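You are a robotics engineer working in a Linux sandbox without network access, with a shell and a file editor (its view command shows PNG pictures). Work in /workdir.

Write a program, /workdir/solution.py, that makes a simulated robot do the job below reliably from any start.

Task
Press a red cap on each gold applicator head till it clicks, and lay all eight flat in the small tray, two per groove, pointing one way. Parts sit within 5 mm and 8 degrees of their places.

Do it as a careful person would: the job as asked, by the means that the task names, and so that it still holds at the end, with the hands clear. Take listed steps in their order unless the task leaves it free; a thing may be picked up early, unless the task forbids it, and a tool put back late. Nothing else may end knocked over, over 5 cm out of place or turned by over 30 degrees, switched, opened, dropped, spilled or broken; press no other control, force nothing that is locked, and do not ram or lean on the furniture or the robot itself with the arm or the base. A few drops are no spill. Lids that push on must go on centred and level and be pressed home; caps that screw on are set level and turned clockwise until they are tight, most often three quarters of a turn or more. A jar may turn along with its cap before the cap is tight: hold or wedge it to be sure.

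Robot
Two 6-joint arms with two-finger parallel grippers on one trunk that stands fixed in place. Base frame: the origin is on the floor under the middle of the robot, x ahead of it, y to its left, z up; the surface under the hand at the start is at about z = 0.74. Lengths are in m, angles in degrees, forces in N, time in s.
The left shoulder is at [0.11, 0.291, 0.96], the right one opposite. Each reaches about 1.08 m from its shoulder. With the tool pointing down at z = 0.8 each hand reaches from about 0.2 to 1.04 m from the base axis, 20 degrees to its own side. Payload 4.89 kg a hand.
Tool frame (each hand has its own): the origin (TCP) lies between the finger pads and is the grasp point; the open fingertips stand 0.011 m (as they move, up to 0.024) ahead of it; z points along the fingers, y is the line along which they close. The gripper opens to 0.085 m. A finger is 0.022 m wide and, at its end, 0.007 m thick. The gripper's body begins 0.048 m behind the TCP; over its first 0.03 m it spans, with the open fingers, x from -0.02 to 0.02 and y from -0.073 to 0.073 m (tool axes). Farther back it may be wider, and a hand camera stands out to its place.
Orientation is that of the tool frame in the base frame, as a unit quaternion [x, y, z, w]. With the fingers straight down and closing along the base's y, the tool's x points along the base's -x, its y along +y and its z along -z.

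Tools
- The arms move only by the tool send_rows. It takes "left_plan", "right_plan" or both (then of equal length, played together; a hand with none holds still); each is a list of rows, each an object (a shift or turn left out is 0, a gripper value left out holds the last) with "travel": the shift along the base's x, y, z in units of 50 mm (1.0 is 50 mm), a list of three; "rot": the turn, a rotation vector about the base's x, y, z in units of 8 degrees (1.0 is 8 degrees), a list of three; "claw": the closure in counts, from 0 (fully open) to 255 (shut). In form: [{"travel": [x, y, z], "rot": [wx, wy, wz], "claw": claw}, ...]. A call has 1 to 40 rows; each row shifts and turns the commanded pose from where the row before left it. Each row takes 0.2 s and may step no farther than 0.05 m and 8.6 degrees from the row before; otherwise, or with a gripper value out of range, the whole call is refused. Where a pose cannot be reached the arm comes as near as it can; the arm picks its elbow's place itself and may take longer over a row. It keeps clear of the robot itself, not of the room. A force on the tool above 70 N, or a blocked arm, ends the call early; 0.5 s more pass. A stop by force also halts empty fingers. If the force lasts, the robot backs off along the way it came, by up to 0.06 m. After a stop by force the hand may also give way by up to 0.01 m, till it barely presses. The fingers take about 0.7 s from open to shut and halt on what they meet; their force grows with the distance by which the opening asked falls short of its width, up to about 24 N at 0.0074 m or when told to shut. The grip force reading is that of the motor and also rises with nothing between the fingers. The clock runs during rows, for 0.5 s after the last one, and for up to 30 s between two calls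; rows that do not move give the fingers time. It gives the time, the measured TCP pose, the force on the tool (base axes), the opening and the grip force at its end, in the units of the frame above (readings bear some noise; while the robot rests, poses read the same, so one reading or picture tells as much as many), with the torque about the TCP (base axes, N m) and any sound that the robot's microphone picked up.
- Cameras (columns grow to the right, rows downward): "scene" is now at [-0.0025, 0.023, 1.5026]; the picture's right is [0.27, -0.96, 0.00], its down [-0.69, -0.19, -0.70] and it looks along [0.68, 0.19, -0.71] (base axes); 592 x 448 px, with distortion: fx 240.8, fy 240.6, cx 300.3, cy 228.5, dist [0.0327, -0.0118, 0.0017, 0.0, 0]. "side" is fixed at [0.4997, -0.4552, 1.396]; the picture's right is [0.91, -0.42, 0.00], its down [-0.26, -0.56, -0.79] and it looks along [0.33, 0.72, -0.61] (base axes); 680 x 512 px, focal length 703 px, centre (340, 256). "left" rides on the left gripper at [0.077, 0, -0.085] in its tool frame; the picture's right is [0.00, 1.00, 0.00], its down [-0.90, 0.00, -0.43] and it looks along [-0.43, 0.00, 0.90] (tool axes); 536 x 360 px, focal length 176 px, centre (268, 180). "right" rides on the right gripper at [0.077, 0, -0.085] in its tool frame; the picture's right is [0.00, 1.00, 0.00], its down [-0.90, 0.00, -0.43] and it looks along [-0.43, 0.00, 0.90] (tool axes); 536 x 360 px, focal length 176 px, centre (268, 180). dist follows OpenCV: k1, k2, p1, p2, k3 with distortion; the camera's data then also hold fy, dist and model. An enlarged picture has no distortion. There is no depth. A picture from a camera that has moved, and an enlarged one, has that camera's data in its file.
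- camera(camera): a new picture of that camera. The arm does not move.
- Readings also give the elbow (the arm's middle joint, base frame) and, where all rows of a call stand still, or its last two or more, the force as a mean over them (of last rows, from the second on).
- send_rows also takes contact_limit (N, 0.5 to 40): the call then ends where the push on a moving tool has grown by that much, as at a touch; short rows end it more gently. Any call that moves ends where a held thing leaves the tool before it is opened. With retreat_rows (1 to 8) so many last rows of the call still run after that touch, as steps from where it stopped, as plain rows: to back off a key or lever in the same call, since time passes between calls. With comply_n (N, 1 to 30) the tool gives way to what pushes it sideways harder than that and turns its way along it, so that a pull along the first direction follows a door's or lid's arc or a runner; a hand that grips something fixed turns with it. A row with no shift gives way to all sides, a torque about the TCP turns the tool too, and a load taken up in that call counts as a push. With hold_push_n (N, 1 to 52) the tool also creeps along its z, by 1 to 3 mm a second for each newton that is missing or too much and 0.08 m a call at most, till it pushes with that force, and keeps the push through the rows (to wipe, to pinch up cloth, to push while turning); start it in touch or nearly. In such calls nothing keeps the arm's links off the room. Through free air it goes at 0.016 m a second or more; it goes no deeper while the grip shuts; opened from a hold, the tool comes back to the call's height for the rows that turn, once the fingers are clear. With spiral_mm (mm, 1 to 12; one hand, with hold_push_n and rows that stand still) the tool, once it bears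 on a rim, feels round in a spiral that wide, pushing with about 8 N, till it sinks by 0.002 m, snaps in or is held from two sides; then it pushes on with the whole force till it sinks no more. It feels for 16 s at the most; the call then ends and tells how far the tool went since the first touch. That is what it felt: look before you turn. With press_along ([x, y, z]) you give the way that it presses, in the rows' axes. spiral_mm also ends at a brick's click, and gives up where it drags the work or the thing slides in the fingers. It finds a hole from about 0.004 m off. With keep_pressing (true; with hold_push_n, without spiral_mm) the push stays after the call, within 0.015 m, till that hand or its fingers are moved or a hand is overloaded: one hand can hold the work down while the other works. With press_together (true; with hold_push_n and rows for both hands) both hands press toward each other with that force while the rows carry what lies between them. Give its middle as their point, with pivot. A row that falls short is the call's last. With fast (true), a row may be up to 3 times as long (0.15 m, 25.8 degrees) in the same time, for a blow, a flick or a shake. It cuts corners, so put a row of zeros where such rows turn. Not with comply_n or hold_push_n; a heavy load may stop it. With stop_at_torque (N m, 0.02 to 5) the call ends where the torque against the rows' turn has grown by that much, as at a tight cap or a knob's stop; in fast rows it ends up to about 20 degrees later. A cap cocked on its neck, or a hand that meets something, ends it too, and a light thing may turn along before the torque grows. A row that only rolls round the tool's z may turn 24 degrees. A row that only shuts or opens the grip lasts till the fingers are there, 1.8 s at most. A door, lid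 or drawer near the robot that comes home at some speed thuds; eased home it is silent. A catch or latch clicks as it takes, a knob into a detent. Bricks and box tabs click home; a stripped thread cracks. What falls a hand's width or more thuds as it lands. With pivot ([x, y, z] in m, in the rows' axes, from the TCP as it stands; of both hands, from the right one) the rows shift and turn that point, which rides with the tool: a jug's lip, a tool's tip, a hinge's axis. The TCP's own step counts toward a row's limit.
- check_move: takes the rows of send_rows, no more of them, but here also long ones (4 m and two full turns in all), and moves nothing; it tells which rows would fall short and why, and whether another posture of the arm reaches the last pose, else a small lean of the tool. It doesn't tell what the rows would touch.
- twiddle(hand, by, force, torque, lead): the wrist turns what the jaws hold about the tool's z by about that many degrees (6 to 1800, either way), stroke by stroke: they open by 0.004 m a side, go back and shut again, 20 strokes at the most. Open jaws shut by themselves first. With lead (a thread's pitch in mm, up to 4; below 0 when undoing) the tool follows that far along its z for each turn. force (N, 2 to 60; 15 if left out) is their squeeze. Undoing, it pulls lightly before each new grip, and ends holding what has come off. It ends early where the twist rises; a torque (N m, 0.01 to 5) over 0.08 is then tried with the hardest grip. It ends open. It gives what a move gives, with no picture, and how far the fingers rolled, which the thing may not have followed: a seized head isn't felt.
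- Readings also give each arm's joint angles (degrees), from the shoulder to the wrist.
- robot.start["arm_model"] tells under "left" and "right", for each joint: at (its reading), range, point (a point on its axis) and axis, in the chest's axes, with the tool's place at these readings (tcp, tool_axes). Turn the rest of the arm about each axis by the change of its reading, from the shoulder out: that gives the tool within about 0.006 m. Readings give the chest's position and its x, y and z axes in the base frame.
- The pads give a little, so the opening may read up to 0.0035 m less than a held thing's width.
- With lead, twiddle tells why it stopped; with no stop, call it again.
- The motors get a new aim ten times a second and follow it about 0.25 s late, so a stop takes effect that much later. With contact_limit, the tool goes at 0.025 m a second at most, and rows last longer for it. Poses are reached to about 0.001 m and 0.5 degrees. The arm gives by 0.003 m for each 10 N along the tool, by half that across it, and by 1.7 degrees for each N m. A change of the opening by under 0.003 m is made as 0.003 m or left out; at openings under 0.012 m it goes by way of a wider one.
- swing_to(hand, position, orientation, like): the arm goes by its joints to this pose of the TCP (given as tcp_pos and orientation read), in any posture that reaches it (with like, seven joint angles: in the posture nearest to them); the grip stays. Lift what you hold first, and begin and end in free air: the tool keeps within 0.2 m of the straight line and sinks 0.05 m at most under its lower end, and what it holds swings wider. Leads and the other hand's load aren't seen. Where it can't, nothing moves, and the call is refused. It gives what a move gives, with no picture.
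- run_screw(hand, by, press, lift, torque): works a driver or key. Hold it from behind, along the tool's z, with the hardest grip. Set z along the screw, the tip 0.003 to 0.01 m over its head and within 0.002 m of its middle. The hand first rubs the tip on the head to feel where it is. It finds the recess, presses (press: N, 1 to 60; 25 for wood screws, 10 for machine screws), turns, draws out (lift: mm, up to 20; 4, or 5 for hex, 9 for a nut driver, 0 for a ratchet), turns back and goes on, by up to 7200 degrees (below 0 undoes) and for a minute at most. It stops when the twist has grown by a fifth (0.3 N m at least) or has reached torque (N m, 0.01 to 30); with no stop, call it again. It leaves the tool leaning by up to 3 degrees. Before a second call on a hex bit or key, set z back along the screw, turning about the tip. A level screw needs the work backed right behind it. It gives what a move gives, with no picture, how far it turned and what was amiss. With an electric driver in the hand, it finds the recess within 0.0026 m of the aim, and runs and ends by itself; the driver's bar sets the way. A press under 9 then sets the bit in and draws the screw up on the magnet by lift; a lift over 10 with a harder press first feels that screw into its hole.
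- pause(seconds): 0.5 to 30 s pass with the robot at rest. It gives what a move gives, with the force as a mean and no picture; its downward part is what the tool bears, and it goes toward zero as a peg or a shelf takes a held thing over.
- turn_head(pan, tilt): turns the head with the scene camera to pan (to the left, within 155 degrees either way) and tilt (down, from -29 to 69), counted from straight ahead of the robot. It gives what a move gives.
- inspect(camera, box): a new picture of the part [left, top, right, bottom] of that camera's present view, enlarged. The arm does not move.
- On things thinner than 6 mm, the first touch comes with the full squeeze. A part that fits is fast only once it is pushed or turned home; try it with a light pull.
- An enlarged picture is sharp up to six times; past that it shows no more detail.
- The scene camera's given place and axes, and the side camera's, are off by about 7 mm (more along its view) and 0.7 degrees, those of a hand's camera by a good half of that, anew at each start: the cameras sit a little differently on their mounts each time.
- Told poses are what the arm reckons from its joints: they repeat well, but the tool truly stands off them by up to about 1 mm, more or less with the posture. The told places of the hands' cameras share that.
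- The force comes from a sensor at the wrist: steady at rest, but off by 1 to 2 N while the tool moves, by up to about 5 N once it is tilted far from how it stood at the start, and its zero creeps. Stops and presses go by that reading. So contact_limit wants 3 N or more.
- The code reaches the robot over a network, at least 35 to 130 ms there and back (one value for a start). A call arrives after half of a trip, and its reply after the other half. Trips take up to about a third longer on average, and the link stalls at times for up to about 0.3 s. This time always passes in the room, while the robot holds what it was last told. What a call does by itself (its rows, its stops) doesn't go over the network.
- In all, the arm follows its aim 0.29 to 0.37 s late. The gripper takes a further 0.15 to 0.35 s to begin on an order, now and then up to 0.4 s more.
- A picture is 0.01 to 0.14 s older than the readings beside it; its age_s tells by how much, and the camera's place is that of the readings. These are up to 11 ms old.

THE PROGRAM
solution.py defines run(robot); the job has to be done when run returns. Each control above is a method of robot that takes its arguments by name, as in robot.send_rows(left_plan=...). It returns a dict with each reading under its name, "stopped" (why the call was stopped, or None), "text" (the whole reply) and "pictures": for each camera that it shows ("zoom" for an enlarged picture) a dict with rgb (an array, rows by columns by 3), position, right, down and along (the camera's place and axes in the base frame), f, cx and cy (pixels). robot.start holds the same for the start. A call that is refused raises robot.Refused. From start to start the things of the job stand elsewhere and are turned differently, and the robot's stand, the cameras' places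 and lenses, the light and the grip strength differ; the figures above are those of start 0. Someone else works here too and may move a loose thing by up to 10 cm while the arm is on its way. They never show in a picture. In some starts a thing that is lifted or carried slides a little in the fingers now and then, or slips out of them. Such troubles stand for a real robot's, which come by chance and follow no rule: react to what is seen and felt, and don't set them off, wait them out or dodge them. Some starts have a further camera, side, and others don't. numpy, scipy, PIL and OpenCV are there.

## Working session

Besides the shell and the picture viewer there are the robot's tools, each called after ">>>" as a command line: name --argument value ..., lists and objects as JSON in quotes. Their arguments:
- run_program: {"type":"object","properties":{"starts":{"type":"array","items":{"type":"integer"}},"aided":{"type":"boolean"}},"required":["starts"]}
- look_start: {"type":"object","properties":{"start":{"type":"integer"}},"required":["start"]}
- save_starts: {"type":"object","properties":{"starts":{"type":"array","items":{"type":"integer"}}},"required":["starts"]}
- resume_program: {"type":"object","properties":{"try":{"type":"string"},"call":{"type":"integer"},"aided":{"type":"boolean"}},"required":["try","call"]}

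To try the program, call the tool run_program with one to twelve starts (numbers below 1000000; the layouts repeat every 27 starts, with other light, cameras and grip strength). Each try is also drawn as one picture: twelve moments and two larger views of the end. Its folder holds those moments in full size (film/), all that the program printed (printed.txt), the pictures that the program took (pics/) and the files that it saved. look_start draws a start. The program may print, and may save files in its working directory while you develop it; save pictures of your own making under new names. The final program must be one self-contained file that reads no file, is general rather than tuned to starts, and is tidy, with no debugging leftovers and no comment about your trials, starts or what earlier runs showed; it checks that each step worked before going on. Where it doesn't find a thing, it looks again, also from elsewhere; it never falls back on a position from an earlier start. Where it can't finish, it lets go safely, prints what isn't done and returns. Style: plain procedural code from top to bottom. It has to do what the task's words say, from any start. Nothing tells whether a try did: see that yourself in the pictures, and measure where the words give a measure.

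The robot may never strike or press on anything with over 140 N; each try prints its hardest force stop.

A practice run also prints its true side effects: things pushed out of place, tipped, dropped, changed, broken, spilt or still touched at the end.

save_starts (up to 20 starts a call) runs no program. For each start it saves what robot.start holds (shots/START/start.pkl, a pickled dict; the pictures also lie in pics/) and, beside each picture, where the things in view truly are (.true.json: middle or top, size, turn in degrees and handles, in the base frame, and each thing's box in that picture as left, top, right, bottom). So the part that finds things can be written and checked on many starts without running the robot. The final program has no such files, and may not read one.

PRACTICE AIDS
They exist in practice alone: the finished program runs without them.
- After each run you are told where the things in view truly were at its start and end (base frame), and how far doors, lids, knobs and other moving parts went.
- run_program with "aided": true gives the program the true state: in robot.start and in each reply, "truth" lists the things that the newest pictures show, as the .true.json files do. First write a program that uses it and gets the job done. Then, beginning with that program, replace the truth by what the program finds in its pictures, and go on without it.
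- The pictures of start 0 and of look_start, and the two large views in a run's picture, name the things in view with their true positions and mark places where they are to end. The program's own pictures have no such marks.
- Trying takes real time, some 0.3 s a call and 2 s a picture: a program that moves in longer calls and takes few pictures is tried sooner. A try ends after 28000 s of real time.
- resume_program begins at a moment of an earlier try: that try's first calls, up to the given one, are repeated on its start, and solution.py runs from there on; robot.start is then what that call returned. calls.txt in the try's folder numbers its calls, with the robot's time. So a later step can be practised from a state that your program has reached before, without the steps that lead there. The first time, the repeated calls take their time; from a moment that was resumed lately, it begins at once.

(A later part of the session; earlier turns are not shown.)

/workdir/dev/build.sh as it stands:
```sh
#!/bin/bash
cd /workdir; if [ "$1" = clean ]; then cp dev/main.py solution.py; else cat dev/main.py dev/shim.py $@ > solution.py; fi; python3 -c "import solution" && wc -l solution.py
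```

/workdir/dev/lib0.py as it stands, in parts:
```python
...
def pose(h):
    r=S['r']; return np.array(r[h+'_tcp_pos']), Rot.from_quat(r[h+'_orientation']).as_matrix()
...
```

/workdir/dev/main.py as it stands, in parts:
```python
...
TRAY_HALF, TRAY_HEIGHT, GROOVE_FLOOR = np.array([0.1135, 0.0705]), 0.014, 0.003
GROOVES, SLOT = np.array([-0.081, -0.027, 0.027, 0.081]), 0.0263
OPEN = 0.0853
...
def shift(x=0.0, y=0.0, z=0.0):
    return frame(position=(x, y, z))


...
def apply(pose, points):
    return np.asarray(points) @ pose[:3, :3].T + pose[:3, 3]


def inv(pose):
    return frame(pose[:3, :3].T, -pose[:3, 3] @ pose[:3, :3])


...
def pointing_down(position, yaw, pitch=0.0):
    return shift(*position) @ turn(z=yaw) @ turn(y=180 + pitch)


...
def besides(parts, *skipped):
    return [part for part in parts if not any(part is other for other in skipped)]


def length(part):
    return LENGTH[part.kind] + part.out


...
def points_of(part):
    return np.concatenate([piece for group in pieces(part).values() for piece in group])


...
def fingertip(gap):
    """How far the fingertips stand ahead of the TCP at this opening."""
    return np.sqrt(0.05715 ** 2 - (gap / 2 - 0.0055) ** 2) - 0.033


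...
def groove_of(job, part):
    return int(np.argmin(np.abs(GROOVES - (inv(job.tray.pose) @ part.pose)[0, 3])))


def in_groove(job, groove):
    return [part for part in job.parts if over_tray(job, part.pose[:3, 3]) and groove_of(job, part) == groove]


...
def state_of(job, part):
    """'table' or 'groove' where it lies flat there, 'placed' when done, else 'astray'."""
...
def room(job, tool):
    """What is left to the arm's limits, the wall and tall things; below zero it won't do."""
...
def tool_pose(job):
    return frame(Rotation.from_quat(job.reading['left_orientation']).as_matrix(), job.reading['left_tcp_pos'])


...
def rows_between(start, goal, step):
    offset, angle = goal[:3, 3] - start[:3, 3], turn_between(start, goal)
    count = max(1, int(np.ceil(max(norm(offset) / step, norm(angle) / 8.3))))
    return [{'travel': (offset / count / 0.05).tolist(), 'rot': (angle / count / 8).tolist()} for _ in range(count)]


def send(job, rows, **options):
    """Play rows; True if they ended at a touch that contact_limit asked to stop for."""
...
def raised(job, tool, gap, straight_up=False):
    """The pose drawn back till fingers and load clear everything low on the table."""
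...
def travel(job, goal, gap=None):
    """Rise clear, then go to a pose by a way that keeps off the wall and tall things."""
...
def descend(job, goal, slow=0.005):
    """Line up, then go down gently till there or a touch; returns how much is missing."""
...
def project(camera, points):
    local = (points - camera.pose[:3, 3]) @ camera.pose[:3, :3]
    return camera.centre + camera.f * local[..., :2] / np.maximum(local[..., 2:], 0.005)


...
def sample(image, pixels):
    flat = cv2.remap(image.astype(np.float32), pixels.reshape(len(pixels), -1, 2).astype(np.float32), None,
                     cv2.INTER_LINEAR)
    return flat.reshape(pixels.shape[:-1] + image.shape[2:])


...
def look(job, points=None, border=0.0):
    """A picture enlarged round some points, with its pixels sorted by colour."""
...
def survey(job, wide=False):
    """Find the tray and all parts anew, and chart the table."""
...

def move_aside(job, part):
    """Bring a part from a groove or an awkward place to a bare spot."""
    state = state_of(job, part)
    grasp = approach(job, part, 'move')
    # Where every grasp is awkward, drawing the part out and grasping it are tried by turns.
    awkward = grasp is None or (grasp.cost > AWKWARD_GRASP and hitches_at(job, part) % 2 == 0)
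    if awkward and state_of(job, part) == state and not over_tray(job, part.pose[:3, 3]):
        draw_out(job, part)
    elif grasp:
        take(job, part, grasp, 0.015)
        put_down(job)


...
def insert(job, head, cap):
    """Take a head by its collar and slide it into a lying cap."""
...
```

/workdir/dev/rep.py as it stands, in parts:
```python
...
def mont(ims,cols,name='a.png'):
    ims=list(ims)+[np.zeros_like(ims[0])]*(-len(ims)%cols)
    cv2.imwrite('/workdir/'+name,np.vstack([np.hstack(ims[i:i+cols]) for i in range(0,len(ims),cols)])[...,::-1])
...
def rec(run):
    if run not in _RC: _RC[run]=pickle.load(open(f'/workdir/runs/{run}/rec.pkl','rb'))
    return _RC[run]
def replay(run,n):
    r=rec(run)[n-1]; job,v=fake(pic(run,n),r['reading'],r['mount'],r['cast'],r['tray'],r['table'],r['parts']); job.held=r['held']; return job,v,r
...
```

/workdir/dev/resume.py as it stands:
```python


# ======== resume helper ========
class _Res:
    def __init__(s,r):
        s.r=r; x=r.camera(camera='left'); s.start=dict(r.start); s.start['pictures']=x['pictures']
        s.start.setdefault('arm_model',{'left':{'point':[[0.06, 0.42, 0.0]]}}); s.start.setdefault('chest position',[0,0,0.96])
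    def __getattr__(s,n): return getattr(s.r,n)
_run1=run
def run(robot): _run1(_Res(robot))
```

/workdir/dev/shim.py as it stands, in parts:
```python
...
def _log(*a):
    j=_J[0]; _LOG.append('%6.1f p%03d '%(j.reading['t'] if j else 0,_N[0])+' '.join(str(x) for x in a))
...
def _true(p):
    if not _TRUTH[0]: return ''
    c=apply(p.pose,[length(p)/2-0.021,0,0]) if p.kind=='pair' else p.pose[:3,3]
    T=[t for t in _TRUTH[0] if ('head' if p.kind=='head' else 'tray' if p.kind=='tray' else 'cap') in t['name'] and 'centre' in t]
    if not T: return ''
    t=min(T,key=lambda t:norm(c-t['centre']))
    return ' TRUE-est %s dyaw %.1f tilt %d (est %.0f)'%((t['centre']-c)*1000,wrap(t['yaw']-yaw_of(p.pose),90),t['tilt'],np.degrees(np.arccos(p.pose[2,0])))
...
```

```bash
cd /workdir && python3 - <<'E'
import sys; sys.path.insert(0,'dev')
from rep import *
R=rec('041_start702')
print([(r['n'],r['who']) for r in R][:20])
job,v,r=replay('041_start702',11)
tray=R[15]['tray']
# rectify the tray at its top
xs,ys=np.meshgrid(np.arange(-0.12,0.12,0.0002),np.arange(-0.075,0.075,0.0002))
P=apply(tray.pose,np.dstack([xs,ys,np.full_like(xs,0.014)]))
im=sample(v.rgb,project(v.camera,P)).astype('u1').copy()
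for y in (-0.055,-0.05,0.05,0.055): cv2.line(im,(0,int((y+0.075)/0.0002)),(1200,int((y+0.075)/0.0002)),(0,255,0),1)
mont([im],1)
E
```

```text
[(1, 'seek_tray'), (2, 'calibrate'), (3, 'calibrate'), (4, 'calibrate'), (5, 'calibrate'), (6, 'calibrate'), (7, 'calibrate'), (8, 'calibrate'), (9, 'calibrate'), (10, 'overlook'), (11, 'survey'), (12, 'survey'), (13, 'survey'), (14, 'overlook'), (15, 'overlook'), (16, 'follow_tray'), (17, 'examine'), (18, 'follow_tray'), (19, 'examine'), (20, 'follow_tray')]
```

View /workdir/a.png

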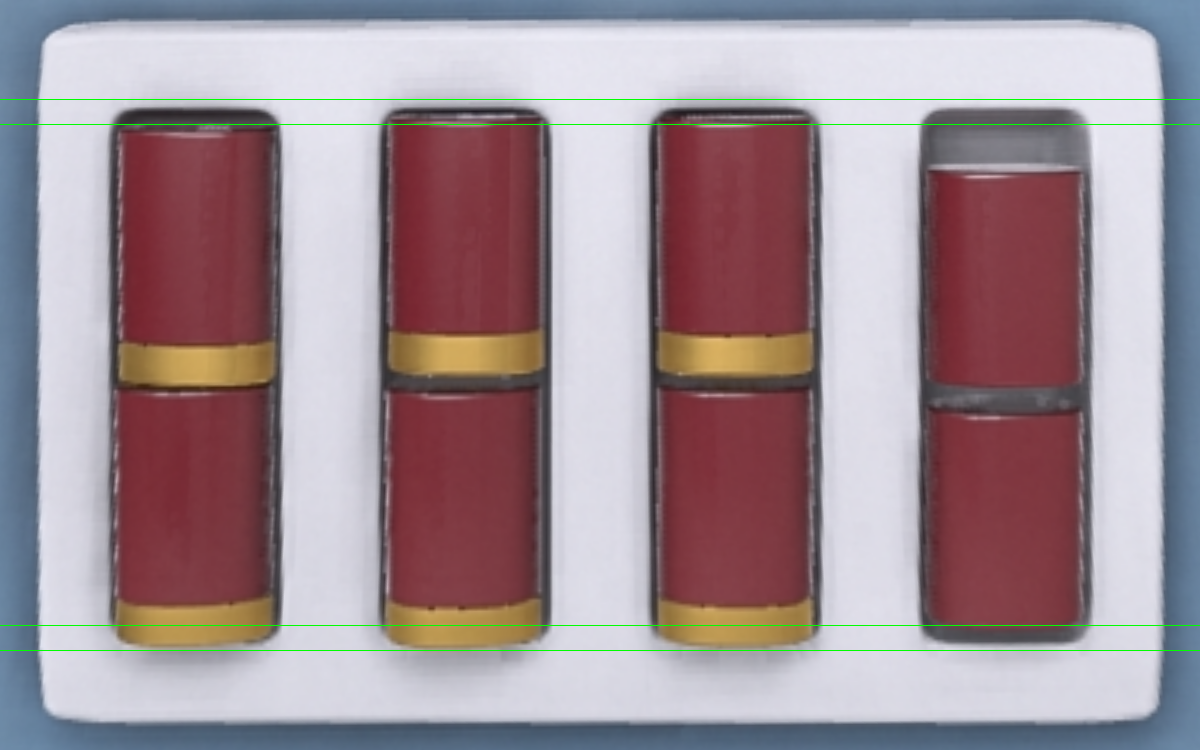

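```bash
cd /workdir && python3 - <<'E'
s=open('dev/main.py').read()
s=s.replace("GROOVES, SLOT = np.array([-0.081, -0.027, 0.027, 0.081]), 0.0263","GROOVES, GROOVE_HALF, SLOT = np.array([-0.081, -0.027, 0.027, 0.081]), 0.0535, 0.0263")
s=s.replace('''def move_aside(job, part):''','''def pry_apart(job, part):
    """Push two parts to the far end of their groove and tip the near one up, so that it falls back with a gap."""
    groove = groove_of(job, part)
    along = (inv(job.tray.pose) @ part.pose)[1, 3]
    jammed = sum(length(other) for other in in_groove(job, groove)) - GROOVE_HALF
    outside = abs(along) + length(part) / 2 + 0.004
    tilts = np.radians(np.arange(0, 51, 5))
    ends = np.c_[jammed - 0.001 - length(part) * (1 - np.cos(tilts)) - 0.003 * tilts, length(part) * np.sin(tilts)]
    ends = np.r_[[(outside, 0)], ends, [(ends[-1, 0] + 0.02, ends[-1, 1] - 0.006), (jammed + 0.02, 0.008)]]
    tips = [(GROOVES[groove], np.sign(along) * (end + 0.011), TRAY_HEIGHT + 0.001 + rise) for end, rise in ends]
    paths = [[job.tray.pose @ pointing_down(tip, yaw) @ shift(z=-fingertip(0)) for tip in tips] for yaw in (90, -90)]
    path = max(paths, key=lambda poses: min(room(job, pose) for pose in poses))
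    if min(room(job, pose) for pose in path) < 0:
        raise RuntimeError('a %s cannot be reached' % part.kind)
    travel(job, raised(job, path[0], 0.0), 0.0)
    descend(job, path[0])
    for a,b in ((0,1),(1,4),(4,7),(7,9),(9,11),(11,12),(12,13)):
        pp=[tool_pose(job)]+path[a+1:b+1]
        send(job, [row for pair in zip(pp,pp[1:]) for row in rows_between(*pair, 0.003)]+[{}], contact_limit=8)
        _log('   pry',b,job.reading['left_wrist_force'],job.reading['stopped']); look(job,points_of(part),0.03); _log(_true(part),_true(job.tray))
    raise RuntimeError('pried')


def move_aside(job, part):''')
open('dev/main.py','w').write(s)
E
cat > dev/sidetest.py <<'E'


# ======== pry test ========
_K=[0]
def next_step(job):
    caps=[p for p in job.parts if p.kind=='cap']
    _K[0]+=1
    if _K[0]>3: raise KeyError('done')
    return pry_apart, caps[_K[0]%2]
E
bash dev/build.sh dev/resume.py dev/sidetest.py
```

```text
1507 solution.py
```

>>> resume_program --try "036_start702" --call 519 --aided true

```text
start 702: the program ran to its end; ended at 1104 s after 108 calls; force stops 0; side effects: none; picture: runs/042_start702/film.png
truly, at the start (base frame, m): small grooved tray middle [0.672, 0.231, 0.747], turned -89.0 degrees; gold applicator head middle [0.768, 0.378, 0.747], turned 66.0 degrees; gold applicator head middle [0.592, 0.114, 0.747], turned 163.0 degrees; gold applicator head middle [0.599, 0.386, 0.747], turned 157.0 degrees; gold applicator head middle [0.877, 0.15, 0.747], turned 109.0 degrees; gold applicator head middle [0.718, 0.045, 0.747], turned -5.0 degrees; gold applicator head middle [0.78, 0.118, 0.747], turned 180.0 degrees; gold applicator head middle [0.659, 0.082, 0.747], turned -168.0 degrees; gold applicator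 head middle [0.836, 0.361, 0.747], turned 169.0 degrees; red cap middle [0.752, 0.26, 0.752], turned 1.0 degrees; red cap middle [0.753, 0.206, 0.752], turned 1.0 degrees; red cap middle [0.698, 0.259, 0.752], turned 1.0 degrees; red cap middle [0.699, 0.201, 0.752], turned 1.0 degrees; red cap middle [0.644, 0.259, 0.752], turned 1.0 degrees; red cap middle [0.645, 0.203, 0.752], turned 1.0 degrees; red cap middle [0.59, 0.255, 0.752], turned 1.0 degrees
truly, at the end (base frame, m): small grooved tray middle [0.672, 0.229, 0.747], turned -92.0 degrees; gold applicator head middle [0.59, 0.21, 0.752], turned -2.0 degrees; gold applicator head middle [0.698, 0.205, 0.752], turned -2.0 degrees; gold applicator head middle [0.7, 0.258, 0.752], turned -2.0 degrees; gold applicator head middle [0.718, 0.045, 0.747], turned -5.0 degrees; gold applicator head middle [0.78, 0.118, 0.747], turned 180.0 degrees; red cap middle [0.753, 0.244, 0.753], turned -2.0 degrees; red cap middle [0.752, 0.195, 0.752], turned -2.0 degrees; red cap middle [0.698, 0.198, 0.752], turned -2.0 degrees; red cap middle [0.699, 0.251, 0.752], turned -2.0 degrees; red cap middle [0.644, 0.199, 0.752], turned -2.0 degrees; red cap middle [0.646, 0.253, 0.752], turned -2.0 degrees; red cap middle [0.59, 0.203, 0.752], turned -2.0 degrees; red cap middle [0.592, 0.254, 0.752], turned -2.0 degrees; blending stick carton middle [0.626, -0.115, 0.75], turned -6.0 degrees; red sample box left side middle [0.676, -0.237, 0.741], turned to 0.0 degrees (shut 90.0, open 0.0)
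truly, parts that move: red sample box right front ear turns from 90 (shut) to 0 (open) degrees: -0 at the start, -0 to -0 on the way, -0 at the end; red sample box left side turns from 90 (shut) to 0 (open) degrees: 0 at the start, 0 to 0 on the way, 0 at the end
Hitch: pried
Hitch: pried
Hitch: pried
Traceback (most recent call last):
  File "solution.py", line 1484, in run
    try: _run(_Proxy(robot))
         ~~~~^^^^^^^^^^^^^^^
  File "solution.py", line 1376, in run
    step = next_step(job)
  File "solution.py", line 1506, in next_step
    if _K[0]>3: raise KeyError('done')
                ^^^^^^^^^^^^^^^^^^^^^^
KeyError: 'done'
```

```bash
cd /workdir && grep -vE "pair\[|head\[" runs/042_start702/log.txt | cut -c1-170
```

```text
 941.4 p001 seek tray[674.3 229.8 740. ] yaw 0.4 up 1.00 out 0.0 err 0.63
 950.0 p001    descend missing 8.0 err [-0.  -0.3  8. ] F [-0.6, -0.5, 0.9]
 950.0 p001 table 740.0
 972.7 p009 calibrated [-2.39, 1.17, -2.59, 0.21, 0.01, -0.56] tray[671.4 228.3 740. ] yaw 1.0 up 1.00 out 0.0 err inf cpu 0.9
1002.6 p015 SURVEY tray[671.8 227.7 740. ] yaw 1.0 up 1.00 out 0.0 err 0.14 wall [  0. 100.] 0.684 {'head': 2, 'cap': 2, 'pair': 6} cpu 21.7
1002.6 p015        cap[753.2 209.2 752. ] yaw -89.0 up 1.00 out 0.0 err 0.13 groove
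1002.6 p015        cap[752.4 256.8 752. ] yaw -88.9 up 1.00 out 0.0 err 0.24 groove
1009.0 p015    descend missing -0.2 err [ 0.7 -0.2 -0.2] F [-0.1, 0.2, 0.6]
1011.5 p015    pry 1 [0.0, 0.7, 0.1] None
1011.5 p016  TRUE-est [  0.6 -19.8  -0. ] dyaw -2.1 tilt 90 (est 90)  TRUE-est [ 0.2 -3.7  7. ] dyaw -2.0 tilt 0 (est 90)
1013.8 p016    pry 4 [-0.2, 0.3, -0.5] None
1013.8 p017  TRUE-est [  0.6 -19.8  -0. ] dyaw -2.1 tilt 90 (est 90)  TRUE-est [ 0.2 -3.7  7. ] dyaw -2.0 tilt 0 (est 90)
1016.0 p017    pry 7 [0.0, 0.6, 0.0] None
1016.0 p018  TRUE-est [  0.6 -19.8  -0. ] dyaw -2.1 tilt 90 (est 90)  TRUE-est [ 0.2 -3.7  7. ] dyaw -2.0 tilt 0 (est 90)
1017.8 p018    pry 9 [-0.5, 0.3, -0.5] None
1017.8 p019  TRUE-est [  0.6 -19.8  -0. ] dyaw -2.1 tilt 90 (est 90)  TRUE-est [ 0.2 -3.7  7. ] dyaw -2.0 tilt 0 (est 90)
1019.6 p019    pry 11 [-0.2, 0.2, -0.2] None
1019.6 p020  TRUE-est [  0.6 -19.8  -0. ] dyaw -2.1 tilt 90 (est 90)  TRUE-est [ 0.2 -3.7  7. ] dyaw -2.0 tilt 0 (est 90)
1022.2 p020    pry 12 [-0.1, -0.4, 0.4] None
1022.2 p021  TRUE-est [  0.6 -19.8  -0. ] dyaw -2.1 tilt 90 (est 90)  TRUE-est [ 0.2 -3.7  7. ] dyaw -2.0 tilt 0 (est 90)
1025.1 p021    pry 13 [-0.3, -0.4, 0.3] None
1025.1 p022  TRUE-est [  0.6 -19.8  -0. ] dyaw -2.1 tilt 90 (est 90)  TRUE-est [ 0.2 -3.7  7. ] dyaw -2.0 tilt 0 (est 90)
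1037.5 p028 SURVEY tray[671.2 222.7 740. ] yaw -0.8 up 1.00 out 0.0 err 0.12 wall [  0. 100.] 0.684 {'head': 2, 'cap': 2, 'pair': 6} cpu 2.8
1037.5 p028        cap[752.1 201.7 752. ] yaw -90.8 up 1.00 out 0.0 err 0.39 groove
1037.5 p028        cap[752.5 236.1 752. ] yaw -90.7 up 1.00 out 0.0 err 0.23 groove
1044.7 p028    descend missing 6.1 err [ 0.3 -0.5  6.1] F [0.2, 0.0, 0.9]
1046.4 p028    pry 1 [0.2, 1.1, 3.5] stopped in row 6 (left hand): the force on the tool changed by as much as was asked; the commanded pose now lies on the row's line, a
1046.4 p029  TRUE-est [-0.1  0.3 -0. ] dyaw 0.8 tilt 90 (est 90)  TRUE-est [-0.2  7.3  7. ] dyaw 0.8 tilt 0 (est 90)
1048.0 p029    pry 4 [-0.1, 0.7, 1.5] stopped in row 4 (left hand): the force on the tool changed by as much as was asked; the commanded pose now lies on the row's line, 
1048.0 p030  TRUE-est [ 0.9  4.3 -0. ] dyaw 0.8 tilt 90 (est 90)  TRUE-est [ 0.8 11.3  7. ] dyaw 0.8 tilt 0 (est 90)
1050.6 p030    pry 7 [-0.2, -0.2, -0.3] None
1050.6 p031  TRUE-est [ 0.9  4.3 -0. ] dyaw 0.8 tilt 90 (est 90)  TRUE-est [ 0.8 11.3  7. ] dyaw 0.8 tilt 0 (est 90)
1052.4 p031    pry 9 [0.0, -0.3, -0.2] None
1052.4 p032  TRUE-est [ 0.9  4.3 -0. ] dyaw 0.8 tilt 90 (est 90)  TRUE-est [ 0.8 11.3  7. ] dyaw 0.8 tilt 0 (est 90)
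1054.2 p032    pry 11 [-0.2, -0.4, -0.1] None
1054.2 p033  TRUE-est [ 0.9  4.3 -0. ] dyaw 0.8 tilt 90 (est 90)  TRUE-est [ 0.8 11.3  7. ] dyaw 0.8 tilt 0 (est 90)
1056.7 p033    pry 12 [0.0, 0.3, 0.3] None
1056.7 p034  TRUE-est [ 0.9  4.3 -0. ] dyaw 0.8 tilt 90 (est 90)  TRUE-est [ 0.8 11.3  7. ] dyaw 0.8 tilt 0 (est 90)
1059.7 p034    pry 13 [-0.1, 0.5, 0.1] None
1059.7 p035  TRUE-est [ 0.9  4.3 -0. ] dyaw 0.8 tilt 90 (est 90)  TRUE-est [ 0.8 11.3  7. ] dyaw 0.8 tilt 0 (est 90)
1071.0 p041 SURVEY tray[671.3 232.4 740. ] yaw 0.2 up 1.00 out 0.0 err 0.14 wall [  0. 100.] 0.684 {'head': 2, 'cap': 2, 'pair': 6} cpu 2.5
1071.0 p041        cap[752.4 212.3 752. ] yaw -89.9 up 1.00 out 0.0 err 0.34 groove
1071.0 p041        cap[752.4 247.3 752. ] yaw -89.8 up 1.00 out 0.0 err 0.22 groove
1077.4 p041    descend missing 0.2 err [0.  0.1 0.2] F [-0.5, -0.1, 0.3]
1079.0 p041    pry 1 [0.2, 0.9, 0.1] None
1079.0 p042  TRUE-est [ 0.6 -5.3 -0. ] dyaw -1.2 tilt 90 (est 90)  TRUE-est [ 0.7 -0.4  7. ] dyaw -1.2 tilt 0 (est 90)
1081.3 p042    pry 4 [-0.2, 0.5, -0.4] None
1081.3 p043  TRUE-est [ 0.6 -5.3  5. ] dyaw -1.2 tilt 104 (est 90)  TRUE-est [ 0.7 -1.4  7. ] dyaw -1.2 tilt 0 (est 90)
1083.5 p043    pry 7 [0.0, 0.2, -0.3] None
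1083.5 p044  TRUE-est [-0.4 -7.3 10. ] dyaw -1.2 tilt 117 (est 90)  TRUE-est [ 0.7 -3.4  7. ] dyaw -2.2 tilt 0 (est 90)
1085.3 p044    pry 9 [-0.1, 0.2, 0.1] None
1085.3 p045  TRUE-est [-0.4 -9.3 12. ] dyaw -1.2 tilt 126 (est 90)  TRUE-est [ 0.7 -3.4  7. ] dyaw -2.2 tilt 0 (est 90)
1087.1 p045    pry 11 [-0.2, 0.6, -0.2] None
1087.1 p046  TRUE-est [ 0.6 -3.3  1. ] dyaw -2.2 tilt 90 (est 90)  TRUE-est [ 0.7 -3.4  7. ] dyaw -2.2 tilt 0 (est 90)
1089.7 p046    pry 12 [-0.2, -0.3, 0.1] None
1089.7 p047  TRUE-est [ 0.6 -3.3  1. ] dyaw -2.2 tilt 90 (est 90)  TRUE-est [ 0.7 -3.4  7. ] dyaw -2.2 tilt 0 (est 90)
1092.5 p047    pry 13 [-0.4, -0.2, 0.4] None
1092.5 p048  TRUE-est [ 0.6 -3.3  1. ] dyaw -2.2 tilt 90 (est 90)  TRUE-est [ 0.7 -3.4  7. ] dyaw -2.2 tilt 0 (est 90)
1104.0 p054 SURVEY tray[671.1 227.3 740. ] yaw -1.7 up 1.00 out 0.0 err 0.13 wall [  0. 100.] 0.684 {'head': 2, 'cap': 2, 'pair': 6} cpu 2.6
1104.0 p054        cap[751.3 193.8 752. ] yaw -91.5 up 1.00 out 0.0 err 0.13 groove
1104.0 p054        cap[752.  243.2 752. ] yaw -92.4 up 1.00 out 0.0 err 0.34 groove
Traceback (most recent call last):
  File "solution.py", line 1484, in run
    try: _run(_Proxy(robot))
         ~~~~^^^^^^^^^^^^^^^
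  File "solution.py", line 1376, in run
    step = next_step(job)
  File "solution.py", line 1506, in next_step
    if _K[0]>3: raise KeyError('done')
                ^^^^^^^^^^^^^^^^^^^^^^
KeyError: 'done'

1104.0 p054 real 167 cpu 33
```

```bash
cd /workdir && python3 - <<'E'
s=open('dev/main.py').read()
a=s.index('def pry_apart'); b=s.index('def move_aside')
s=s[:a]+'''def pry_apart(job, part):
    """Push two parts to the far end of their groove and tip the near one up, so that it falls back with a gap."""
    groove = groove_of(job, part)
    both, along = in_groove(job, groove), (inv(job.tray.pose) @ part.pose)[1, 3]
    jammed = sum(map(length, both)) - GROOVE_HALF
    # The fingers lead the end's arc a little, so that they keep bearing on it.
    arc = [(jammed - length(part) * (1 - np.cos(tilt)) - 0.008 * tilt, length(part) * np.sin(tilt))
           for tilt in np.radians(np.arange(0, 56, 5))]
    ends = [(abs(along) + length(part) / 2 + 0.005, 0)] + arc + [(jammed + 0.02, arc[-1][1])]
    tips = [(GROOVES[groove], np.sign(along) * (end + 0.011), TRAY_HEIGHT + 0.001 + rise) for end, rise in ends]
    paths = [[job.tray.pose @ pointing_down(tip, yaw) @ shift(z=-fingertip(0)) for tip in tips] for yaw in (90, -90)]
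    path = max(paths, key=lambda poses: min(room(job, pose) for pose in poses))
    if min(room(job, pose) for pose in path) < 0:
        raise RuntimeError('a %s cannot be reached' % part.kind)
    travel(job, raised(job, path[0], 0.0), 0.0)
    if descend(job, path[0]) > 0.002:
        raise RuntimeError('the fingers met something on the way down')
    send(job, [row for pair in zip(path, path[1:]) for row in rows_between(*pair, 0.003)], contact_limit=8)
    job.parts = besides(job.parts, *both)
    survey(job)


'''+s[b:]
open('dev/main.py','w').write(s)
E
cat > dev/sidetest.py <<'E'


# ======== pry test ========
_K=[0]
def next_step(job):
    caps=sorted([p for p in job.parts if p.kind=='cap'],key=lambda p:p.pose[1,3])
    _log('TRUTH',[(np.round(np.array(t['centre'])*1000),t['tilt']) for t in _TRUTH[0] if 'cap' in t['name'] and t['centre'][0]>0.735],_true(job.tray))
    _K[0]+=1
    if _K[0]>6: raise KeyError('done')
    return pry_apart, caps[-(_K[0]%2)]
E
bash dev/build.sh dev/resume.py dev/sidetest.py
```

```text
1507 solution.py
```

>>> resume_program --try "036_start702" --call 519 --aided true

```text
start 702: the program ran to its end; ended at 1174 s after 110 calls; force stops 0; side effects: none; picture: runs/043_start702/film.png
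truly, at the start (base frame, m): small grooved tray middle [0.672, 0.231, 0.747], turned -89.0 degrees; gold applicator head middle [0.768, 0.378, 0.747], turned 66.0 degrees; gold applicator head middle [0.592, 0.114, 0.747], turned 163.0 degrees; gold applicator head middle [0.599, 0.386, 0.747], turned 157.0 degrees; gold applicator head middle [0.877, 0.15, 0.747], turned 109.0 degrees; gold applicator head middle [0.718, 0.045, 0.747], turned -5.0 degrees; gold applicator head middle [0.78, 0.118, 0.747], turned 180.0 degrees; gold applicator head middle [0.659, 0.082, 0.747], turned -168.0 degrees; gold applicator head middle [0.836, 0.361, 0.747], turned 169.0 degrees; red cap middle [0.752, 0.26, 0.752], turned 1.0 degrees; red cap middle [0.753, 0.206, 0.752], turned 1.0 degrees; red cap middle [0.698, 0.259, 0.752], turned 1.0 degrees; red cap middle [0.699, 0.201, 0.752], turned 1.0 degrees; red cap middle [0.644, 0.259, 0.752], turned 1.0 degrees; red cap middle [0.645, 0.203, 0.752], turned 1.0 degrees; red cap middle [0.59, 0.255, 0.752], turned 1.0 degrees
truly, at the end (base frame, m): small grooved tray middle [0.67, 0.231, 0.747], turned -88.0 degrees; gold applicator head middle [0.59, 0.207, 0.752], turned 2.0 degrees; gold applicator head middle [0.698, 0.209, 0.752], turned 2.0 degrees; gold applicator head middle [0.696, 0.262, 0.752], turned 2.0 degrees; gold applicator head middle [0.718, 0.045, 0.747], turned -5.0 degrees; gold applicator head middle [0.78, 0.118, 0.747], turned 180.0 degrees; red cap middle [0.75, 0.26, 0.752], turned 2.0 degrees; red cap middle [0.752, 0.217, 0.752], turned 2.0 degrees; red cap middle [0.698, 0.202, 0.752], turned 2.0 degrees; red cap middle [0.696, 0.255, 0.752], turned 2.0 degrees; red cap middle [0.644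, 0.2, 0.752], turned 2.0 degrees; red cap middle [0.642, 0.253, 0.752], turned 2.0 degrees; red cap middle [0.59, 0.2, 0.752], turned 2.0 degrees; red cap middle [0.588, 0.251, 0.752], turned 2.0 degrees; blending stick carton middle [0.626, -0.115, 0.75], turned -6.0 degrees; red sample box left side middle [0.676, -0.237, 0.741], turned to 0.0 degrees (shut 90.0, open 0.0)
truly, parts that move: red sample box right front ear turns from 90 (shut) to 0 (open) degrees: -0 at the start, -0 to -0 on the way, -0 at the end; red sample box left side turns from 90 (shut) to 0 (open) degrees: 0 at the start, 0 to 0 on the way, 0 at the end
Traceback (most recent call last):
  File "solution.py", line 1483, in run
    try: _run(_Proxy(robot))
         ~~~~^^^^^^^^^^^^^^^
  File "solution.py", line 1375, in run
    step = next_step(job)
  File "solution.py", line 1506, in next_step
    if _K[0]>6: raise KeyError('done')
                ^^^^^^^^^^^^^^^^^^^^^^
KeyError: 'done'
```

```bash
cd /workdir && grep -vE "pair\[|head\[" runs/043_start702/log.txt | cut -c1-200
```

```text
 941.3 p001 seek tray[674.3 229.8 740. ] yaw 0.4 up 1.00 out 0.0 err 0.64
 950.0 p001    descend missing 8.0 err [0.3 0.1 8. ] F [-0.3, -0.4, 0.6]
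 950.0 p001 table 740.0
 972.7 p009 calibrated [-3.01, 0.92, -2.63, 0.17, 0.17, -0.64] tray[671.5 228.3 740. ] yaw 1.1 up 1.00 out 0.0 err inf cpu 0.9
1004.4 p015 SURVEY tray[671.3 227.9 740. ] yaw 1.2 up 1.00 out 0.0 err 0.15 wall [  0. 100.] 0.684 {'head': 2, 'cap': 2, 'pair': 6} cpu 23.4
1004.4 p015        cap[752.8 209.7 752. ] yaw -88.9 up 1.00 out 0.0 err 0.15 groove
1004.4 p015        cap[751.9 257.1 752. ] yaw -88.8 up 1.00 out 0.0 err 0.25 groove
1004.4 p015 TRUTH [(array([753., 258., 752.]), 90), (array([753., 210., 752.]), 90)]  TRUE-est [0.7 1.1 7. ] dyaw -0.2 tilt 0 (est 90)
1010.8 p015    descend missing -0.2 err [-0.4 -0.1 -0.2] F [-0.1, 0.0, 0.7]
1033.0 p021 SURVEY tray[671.  223.9 740. ] yaw -0.2 up 1.00 out 0.0 err 0.14 wall [  0. 100.] 0.684 {'head': 2, 'cap': 2, 'pair': 6} cpu 3.5
1033.0 p021        cap[752.1 192.7 752. ] yaw -90.1 up 1.00 out 0.0 err 0.14 groove
1033.0 p021        cap[752.1 236.5 752. ] yaw -90.3 up 1.00 out 0.0 err 0.22 groove
1033.0 p021 TRUTH [(array([753., 237., 752.]), 90), (array([753., 193., 752.]), 90)]  TRUE-est [1.  1.1 7. ] dyaw 0.2 tilt 0 (est 90)
1039.0 p021    descend missing 0.2 err [ 0.2 -0.   0.2] F [-0.2, 0.2, 0.5]
1060.7 p027 SURVEY tray[670.1 230.1 740. ] yaw 2.0 up 1.00 out 0.0 err 0.14 wall [  0. 100.] 0.684 {'head': 2, 'cap': 2, 'pair': 6} cpu 2.8
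1060.7 p027        cap[751.8 216.4 752. ] yaw -87.9 up 1.00 out 0.0 err 0.11 groove
1060.7 p027        cap[750.3 258.2 752. ] yaw -87.8 up 1.00 out 0.0 err 0.19 groove
1060.7 p027 TRUTH [(array([752., 259., 752.]), 90), (array([753., 216., 752.]), 90)]  TRUE-est [0.9 0.9 7. ] dyaw -0.0 tilt 0 (est 90)
1067.1 p027    descend missing 0.4 err [ 0.4 -0.2  0.4] F [-0.1, 0.2, 0.3]
1089.1 p033 SURVEY tray[670.  225.9 740. ] yaw 0.6 up 1.00 out 0.0 err 0.19 wall [  0. 100.] 0.684 {'head': 2, 'cap': 2, 'pair': 6} cpu 3.5
1089.1 p033        cap[751.5 197.  752. ] yaw -89.3 up 1.00 out 0.0 err 0.11 groove
1089.1 p033        cap[751.4 239.8 752. ] yaw -90.1 up 1.00 out 0.0 err 0.17 groove
1089.1 p033 TRUTH [(array([752., 241., 754.]), 94), (array([752., 197., 752.]), 90)]  TRUE-est [1.  2.1 7. ] dyaw -0.6 tilt 0 (est 90)
1095.2 p033    descend missing 0.4 err [-0.  -0.2  0.4] F [-0.3, 0.1, 0.5]
1117.3 p039 SURVEY tray[670.1 230.6 740. ] yaw 2.3 up 1.00 out 0.0 err 0.14 wall [  0. 100.] 0.684 {'head': 2, 'cap': 2, 'pair': 6} cpu 3.3
1117.3 p039        cap[751.7 219.6 752. ] yaw -87.8 up 1.00 out 0.0 err 0.13 groove
1117.3 p039        cap[750.  261.4 752. ] yaw -87.6 up 1.00 out 0.0 err 0.20 groove
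1117.3 p039 TRUTH [(array([751., 262., 752.]), 90), (array([752., 220., 752.]), 90)]  TRUE-est [0.9 1.4 7. ] dyaw -0.3 tilt 0 (est 90)
1123.7 p039    descend missing -0.1 err [ 0.   0.1 -0.1] F [0.0, 0.2, 0.3]
1145.8 p045 SURVEY tray[670.1 223.9 740. ] yaw -0.0 up 1.00 out 0.0 err 0.16 wall [  0. 100.] 0.684 {'head': 2, 'cap': 2, 'pair': 6} cpu 3.4
1145.8 p045        cap[751.2 192.6 752. ] yaw -89.9 up 1.00 out 0.0 err 0.13 groove
1145.8 p045        cap[752.  237.4 752. ] yaw -91.7 up 1.00 out 0.0 err 0.27 groove
1145.8 p045 TRUTH [(array([751., 238., 760.]), 113), (array([752., 194., 752.]), 90)]  TRUE-est [0.9 2.1 7. ] dyaw 0.0 tilt 0 (est 90)
1151.8 p045    descend missing -0.2 err [ 0.3 -0.1 -0.2] F [-0.1, -0.2, 0.7]
1174.2 p051 SURVEY tray[669.1 229.7 740. ] yaw 2.1 up 1.00 out 0.0 err 0.18 wall [  0. 100.] 0.684 {'head': 2, 'cap': 2, 'pair': 6} cpu 3.4
1174.2 p051        cap[750.8 217.6 752. ] yaw -87.9 up 1.00 out 0.0 err 0.12 groove
1174.2 p051        cap[749.3 259.1 752. ] yaw -87.8 up 1.00 out 0.0 err 0.20 groove
1174.2 p051 TRUTH [(array([750., 260., 752.]), 90), (array([752., 217., 752.]), 90)]  TRUE-est [0.9 1.3 7. ] dyaw -0.1 tilt 0 (est 90)
Traceback (most recent call last):
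  File "solution.py", line 1483, in run
    try: _run(_Proxy(robot))
         ~~~~^^^^^^^^^^^^^^^
  File "solution.py", line 1375, in run
    step = next_step(job)
  File "solution.py", line 1506, in next_step
    if _K[0]>6: raise KeyError('done')
                ^^^^^^^^^^^^^^^^^^^^^^
KeyError: 'done'

1174.2 p051 real 220 cpu 46
```

```bash
cd /workdir && python3 - <<'E'
s=open('dev/main.py').read()
s=s.replace("np.arange(0, 56, 5))]","np.arange(0, _P[0], 5))]").replace("- 0.008 * tilt,","- _P[1] * min(tilt, 0.8),")
s=s.replace("+ arc + [(jammed + 0.02, arc[-1][1])]","+ arc")
s=s.replace("""contact_limit=8)
    job.parts = besides(job.parts, *both)""","""contact_limit=8)
    _log('   pry',_P,job.reading['left_wrist_force'],job.reading['stopped']); look(job,points_of(part),0.03); _tr(job)
    send(job, [{'travel': [0, 0, 0.4]}, {}])
    job.parts = besides(job.parts, *both)""")
open('dev/main.py','w').write(s)
E
cat > dev/sidetest.py <<'E'


# ======== pry test ========
_K=[0]; _P=[0,0]
def _tr(job):
    _log('TRUTH',[(np.round(np.array(t['centre'])*1000),t['tilt']) for t in _TRUTH[0] if 'cap' in t['name'] and t['centre'][0]>0.725],_true(job.tray))
def next_step(job):
    caps=sorted([p for p in job.parts if p.kind=='cap'],key=lambda p:p.pose[1,3])
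    _tr(job)
    _K[0]+=1
    if _K[0]>6 or len(caps)<2 or any(state_of(job,p)!='groove' for p in caps): raise KeyError('done')
    _P[:]=[(46,0.006),(46,0.006),(61,0.006),(61,0.006),(81,0.006),(81,0.006)][_K[0]-1]
    return pry_apart, caps[-(_K[0]%2)]
E
bash dev/build.sh dev/resume.py dev/sidetest.py
```

```text
1512 solution.py
```

>>> resume_program --try "036_start702" --call 519 --aided true

```text
start 702: the program ran to its end; ended at 1159 s after 117 calls; force stops 0; side effects: none; picture: runs/044_start702/film.png
truly, at the start (base frame, m): small grooved tray middle [0.672, 0.231, 0.747], turned -89.0 degrees; gold applicator head middle [0.768, 0.378, 0.747], turned 66.0 degrees; gold applicator head middle [0.592, 0.114, 0.747], turned 163.0 degrees; gold applicator head middle [0.599, 0.386, 0.747], turned 157.0 degrees; gold applicator head middle [0.877, 0.15, 0.747], turned 109.0 degrees; gold applicator head middle [0.718, 0.045, 0.747], turned -5.0 degrees; gold applicator head middle [0.78, 0.118, 0.747], turned 180.0 degrees; gold applicator head middle [0.659, 0.082, 0.747], turned -168.0 degrees; gold applicator head middle [0.836, 0.361, 0.747], turned 169.0 degrees; red cap middle [0.752, 0.26, 0.752], turned 1.0 degrees; red cap middle [0.753, 0.206, 0.752], turned 1.0 degrees; red cap middle [0.698, 0.259, 0.752], turned 1.0 degrees; red cap middle [0.699, 0.201, 0.752], turned 1.0 degrees; red cap middle [0.644, 0.259, 0.752], turned 1.0 degrees; red cap middle [0.645, 0.203, 0.752], turned 1.0 degrees; red cap middle [0.59, 0.255, 0.752], turned 1.0 degrees
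truly, at the end (base frame, m): small grooved tray middle [0.669, 0.236, 0.747], turned -86.0 degrees; gold applicator head middle [0.59, 0.209, 0.752], turned 4.0 degrees; gold applicator head middle [0.698, 0.214, 0.752], turned 4.0 degrees; gold applicator head middle [0.695, 0.267, 0.752], turned 4.0 degrees; gold applicator head middle [0.718, 0.045, 0.747], turned -5.0 degrees; gold applicator head middle [0.78, 0.118, 0.747], turned 180.0 degrees; gold applicator head middle [0.644, 0.21, 0.752], turned 4.0 degrees; red cap middle [0.749, 0.266, 0.752], turned 4.0 degrees; red cap middle [0.751, 0.224, 0.752], turned 4.0 degrees; red cap middle [0.698, 0.207, 0.752], turned 4.0 degrees; red cap middle [0.695, 0.26, 0.752], turned 4.0 degrees; red cap middle [0.644, 0.203, 0.752], turned 4.0 degrees; red cap middle [0.641, 0.256, 0.752], turned 4.0 degrees; red cap middle [0.59, 0.202, 0.752], turned 4.0 degrees; red cap middle [0.587, 0.253, 0.752], turned 4.0 degrees; blending stick carton middle [0.626, -0.115, 0.75], turned -6.0 degrees
truly, parts that move: red sample box right front ear turns from 90 (shut) to 0 (open) degrees: -0 at the start, -0 to -0 on the way, -0 at the end
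Traceback (most recent call last):
  File "solution.py", line 1485, in run
    try: _run(_Proxy(robot))
         ~~~~^^^^^^^^^^^^^^^
  File "solution.py", line 1377, in run
    step = next_step(job)
  File "solution.py", line 1510, in next_step
    if _K[0]>6 or len(caps)<2 or any(state_of(job,p)!='groove' for p in caps): raise KeyError('done')
                                                                               ^^^^^^^^^^^^^^^^^^^^^^
KeyError: 'done'
```

```bash
cd /workdir && grep -E "TRUTH|pry| cap\[|!!" runs/044_start702/log.txt | cut -c1-170
```

```text
1001.7 p015        cap[752.8 209.8 752. ] yaw -88.9 up 1.00 out 0.0 err 0.14 groove
1001.7 p015        cap[751.9 257.4 752. ] yaw -88.7 up 1.00 out 0.0 err 0.21 groove
1001.7 p015 TRUTH [(array([753., 258., 752.]), 90), (array([753., 210., 752.]), 90)]  TRUE-est [0.6 0.9 7. ] dyaw -0.2 tilt 0 (est 90)
1014.0 p015    pry [46, 0.006] [0.1, 0.3, -0.2] None
1014.0 p016 TRUTH [(array([753., 238., 752.]), 90), (array([753., 194., 752.]), 90)]  TRUE-est [ 0.6 -3.1  7. ] dyaw -1.2 tilt 0 (est 90)
1026.7 p022        cap[752.3 193.6 752. ] yaw -90.0 up 1.00 out 0.0 err 0.12 groove
1026.7 p022        cap[752.5 237.7 752. ] yaw -90.2 up 1.00 out 0.0 err 0.25 groove
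1026.7 p022 TRUTH [(array([753., 238., 752.]), 90), (array([753., 194., 752.]), 90)]  TRUE-est [0.7 0.8 7. ] dyaw 0.2 tilt 0 (est 90)
1038.7 p022    pry [46, 0.006] [0.0, -0.2, 0.0] None
1038.7 p023 TRUTH [(array([752., 260., 752.]), 90), (array([753., 217., 752.]), 90)]  TRUE-est [-0.3  6.8  7. ] dyaw 2.2 tilt 0 (est 90)
1051.2 p029        cap[752.2 217.8 752. ] yaw -88.0 up 1.00 out 0.0 err 0.11 groove
1051.2 p029        cap[750.8 259.3 752. ] yaw -87.7 up 1.00 out 0.0 err 0.17 groove
1051.2 p029 TRUTH [(array([752., 260., 752.]), 90), (array([753., 217., 752.]), 90)]  TRUE-est [0.4 1.  7. ] dyaw -0.0 tilt 0 (est 90)
1064.8 p029    pry [61, 0.006] [0.1, 0.6, 0.0] None
1064.8 p030 TRUTH [(array([752., 242., 753.]), 93), (array([752., 199., 752.]), 90)]  TRUE-est [ 0.4 -3.   7. ] dyaw -2.0 tilt 0 (est 90)
1077.3 p036        cap[751.9 198.9 752. ] yaw -89.4 up 1.00 out 0.0 err 0.13 groove
1077.3 p036        cap[751.6 241.5 752. ] yaw -89.8 up 1.00 out 0.0 err 0.18 groove
1077.3 p036 TRUTH [(array([752., 242., 753.]), 93), (array([752., 199., 752.]), 90)]  TRUE-est [0.5 0.8 7. ] dyaw -0.6 tilt 0 (est 90)
1090.4 p036    pry [61, 0.006] [0.0, -0.2, -0.1] None
1090.4 p037 TRUTH [(array([750., 262., 752.]), 90), (array([752., 220., 752.]), 90)]  TRUE-est [-0.5  6.8  7. ] dyaw 2.4 tilt 0 (est 90)
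1102.9 p043        cap[751.2 220.5 752. ] yaw -87.2 up 1.00 out 0.0 err 0.13 groove
1102.9 p043        cap[749.1 261.9 752. ] yaw -87.2 up 1.00 out 0.0 err 0.17 groove
1102.9 p043 TRUTH [(array([750., 262., 752.]), 90), (array([752., 220., 752.]), 90)]  TRUE-est [0.6 0.7 7. ] dyaw 0.1 tilt 0 (est 90)
1118.0 p043    pry [81, 0.006] [-0.3, 0.6, -0.1] None
1118.0 p044 TRUTH [(array([751., 245., 752.]), 90), (array([752., 199., 752.]), 90)]  TRUE-est [ 0.6 -3.3  7. ] dyaw -1.9 tilt 0 (est 90)
1130.8 p050        cap[751.4 198.7 752. ] yaw -88.5 up 1.00 out 0.0 err 0.14 groove
1130.8 p050        cap[750.4 244.2 752. ] yaw -88.7 up 1.00 out 0.0 err 0.24 groove
1130.8 p050 TRUTH [(array([751., 245., 752.]), 90), (array([752., 199., 752.]), 90)]  TRUE-est [0.5 1.  7. ] dyaw -0.4 tilt 0 (est 90)
1146.4 p050    pry [81, 0.006] [-0.1, -0.4, -0.3] None
1146.4 p051 TRUTH [(array([749., 266., 752.]), 90), (array([751., 224., 752.]), 90)]  TRUE-est [-0.5  8.   7. ] dyaw 2.6 tilt 0 (est 90)
1158.8 p057        cap[750.4 224.  752. ] yaw -86.3 up 1.00 out 0.0 err 0.15 groove
1158.8 p057        cap[747.7 265.4 752. ] yaw -86.3 up 1.00 out 0.0 err 0.23 groove
1158.8 p057 TRUTH [(array([749., 266., 752.]), 90), (array([751., 224., 752.]), 90)]  TRUE-est [0.5 1.8 7. ] dyaw 0.2 tilt 0 (est 90)
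```

```bash
cd /workdir && cp dev/main.py dev/main_exp044.py && cp dev/main_035.py dev/main.py && bash dev/build.sh clean && cmp solution.py dev/final_039.py && echo same && python3 - <<'E'
import ast,re,collections
src=open('solution.py').read(); t=ast.parse(src)
loads=collections.Counter(n.id for n in ast.walk(t) if isinstance(n,ast.Name) and isinstance(n.ctx,ast.Load))
for n in t.body:
    if isinstance(n,ast.FunctionDef):
        if not loads[n.name] and n.name!='run': print('unused func',n.name)
        st={x.id for x in ast.walk(n) if isinstance(x,ast.Name) and isinstance(x.ctx,ast.Store)}|{a.arg for a in n.args.args}
        ld={x.id for x in ast.walk(n) if isinstance(x,ast.Name) and isinstance(x.ctx,ast.Load)}
        if st-ld-{'_'}: print('unused local',n.name,st-ld)
    elif isinstance(n,ast.Assign):
        for x in ast.walk(n):
            if isinstance(x,ast.Name) and isinstance(x.ctx,ast.Store) and not loads[x.id]: print('unused const',x.id)
    elif isinstance(n,(ast.Import,ast.ImportFrom)):
        for a in n.names:
            if not loads[a.asname or a.name]: print('unused import',a.name)
print([l.strip() for l in src.split('\n') if re.search(r'\bopen\(|truth|_log|pickle|imwrite|print\(',l)])
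print('\n'.join(l.strip() for l in src.split('\n') if l.strip().startswith('#') and '----' not in l))
E
```

```text
1381 solution.py
same
["print('Hitch:', hitch)", "print('Hitch:', hitch)", "print('All eight heads are capped and lie in the tray.')", "print('Not done: %d of the %d capped heads are not in their places in the tray.' % (COUNT - done, COUNT))"]
# The instruction cards behind the work lean back by at least this much for their height.
# A failed check raises the first; a picture with no usable outline may raise the others.
# The first part in a groove also has to leave room for the second.
# The end of a cap that faces the camera may look dark or grey instead of red.
# A glint may cut right across a part, so narrow pale stripes are bridged.
# What was taken for a cap may be a pair whose collar was hidden.
# A head's tip is round and lies low, so it easily pops out of a hold from end to end.
# After each hitch things are laid another way round, so that it does not repeat itself.
# The fingertips slide off a head's sloping top unless they draw it collar first.
# Where every grasp is awkward, drawing the part out and grasping it are tried by turns.
# A part that lies astray may hide others or shift them as it is lifted.
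```

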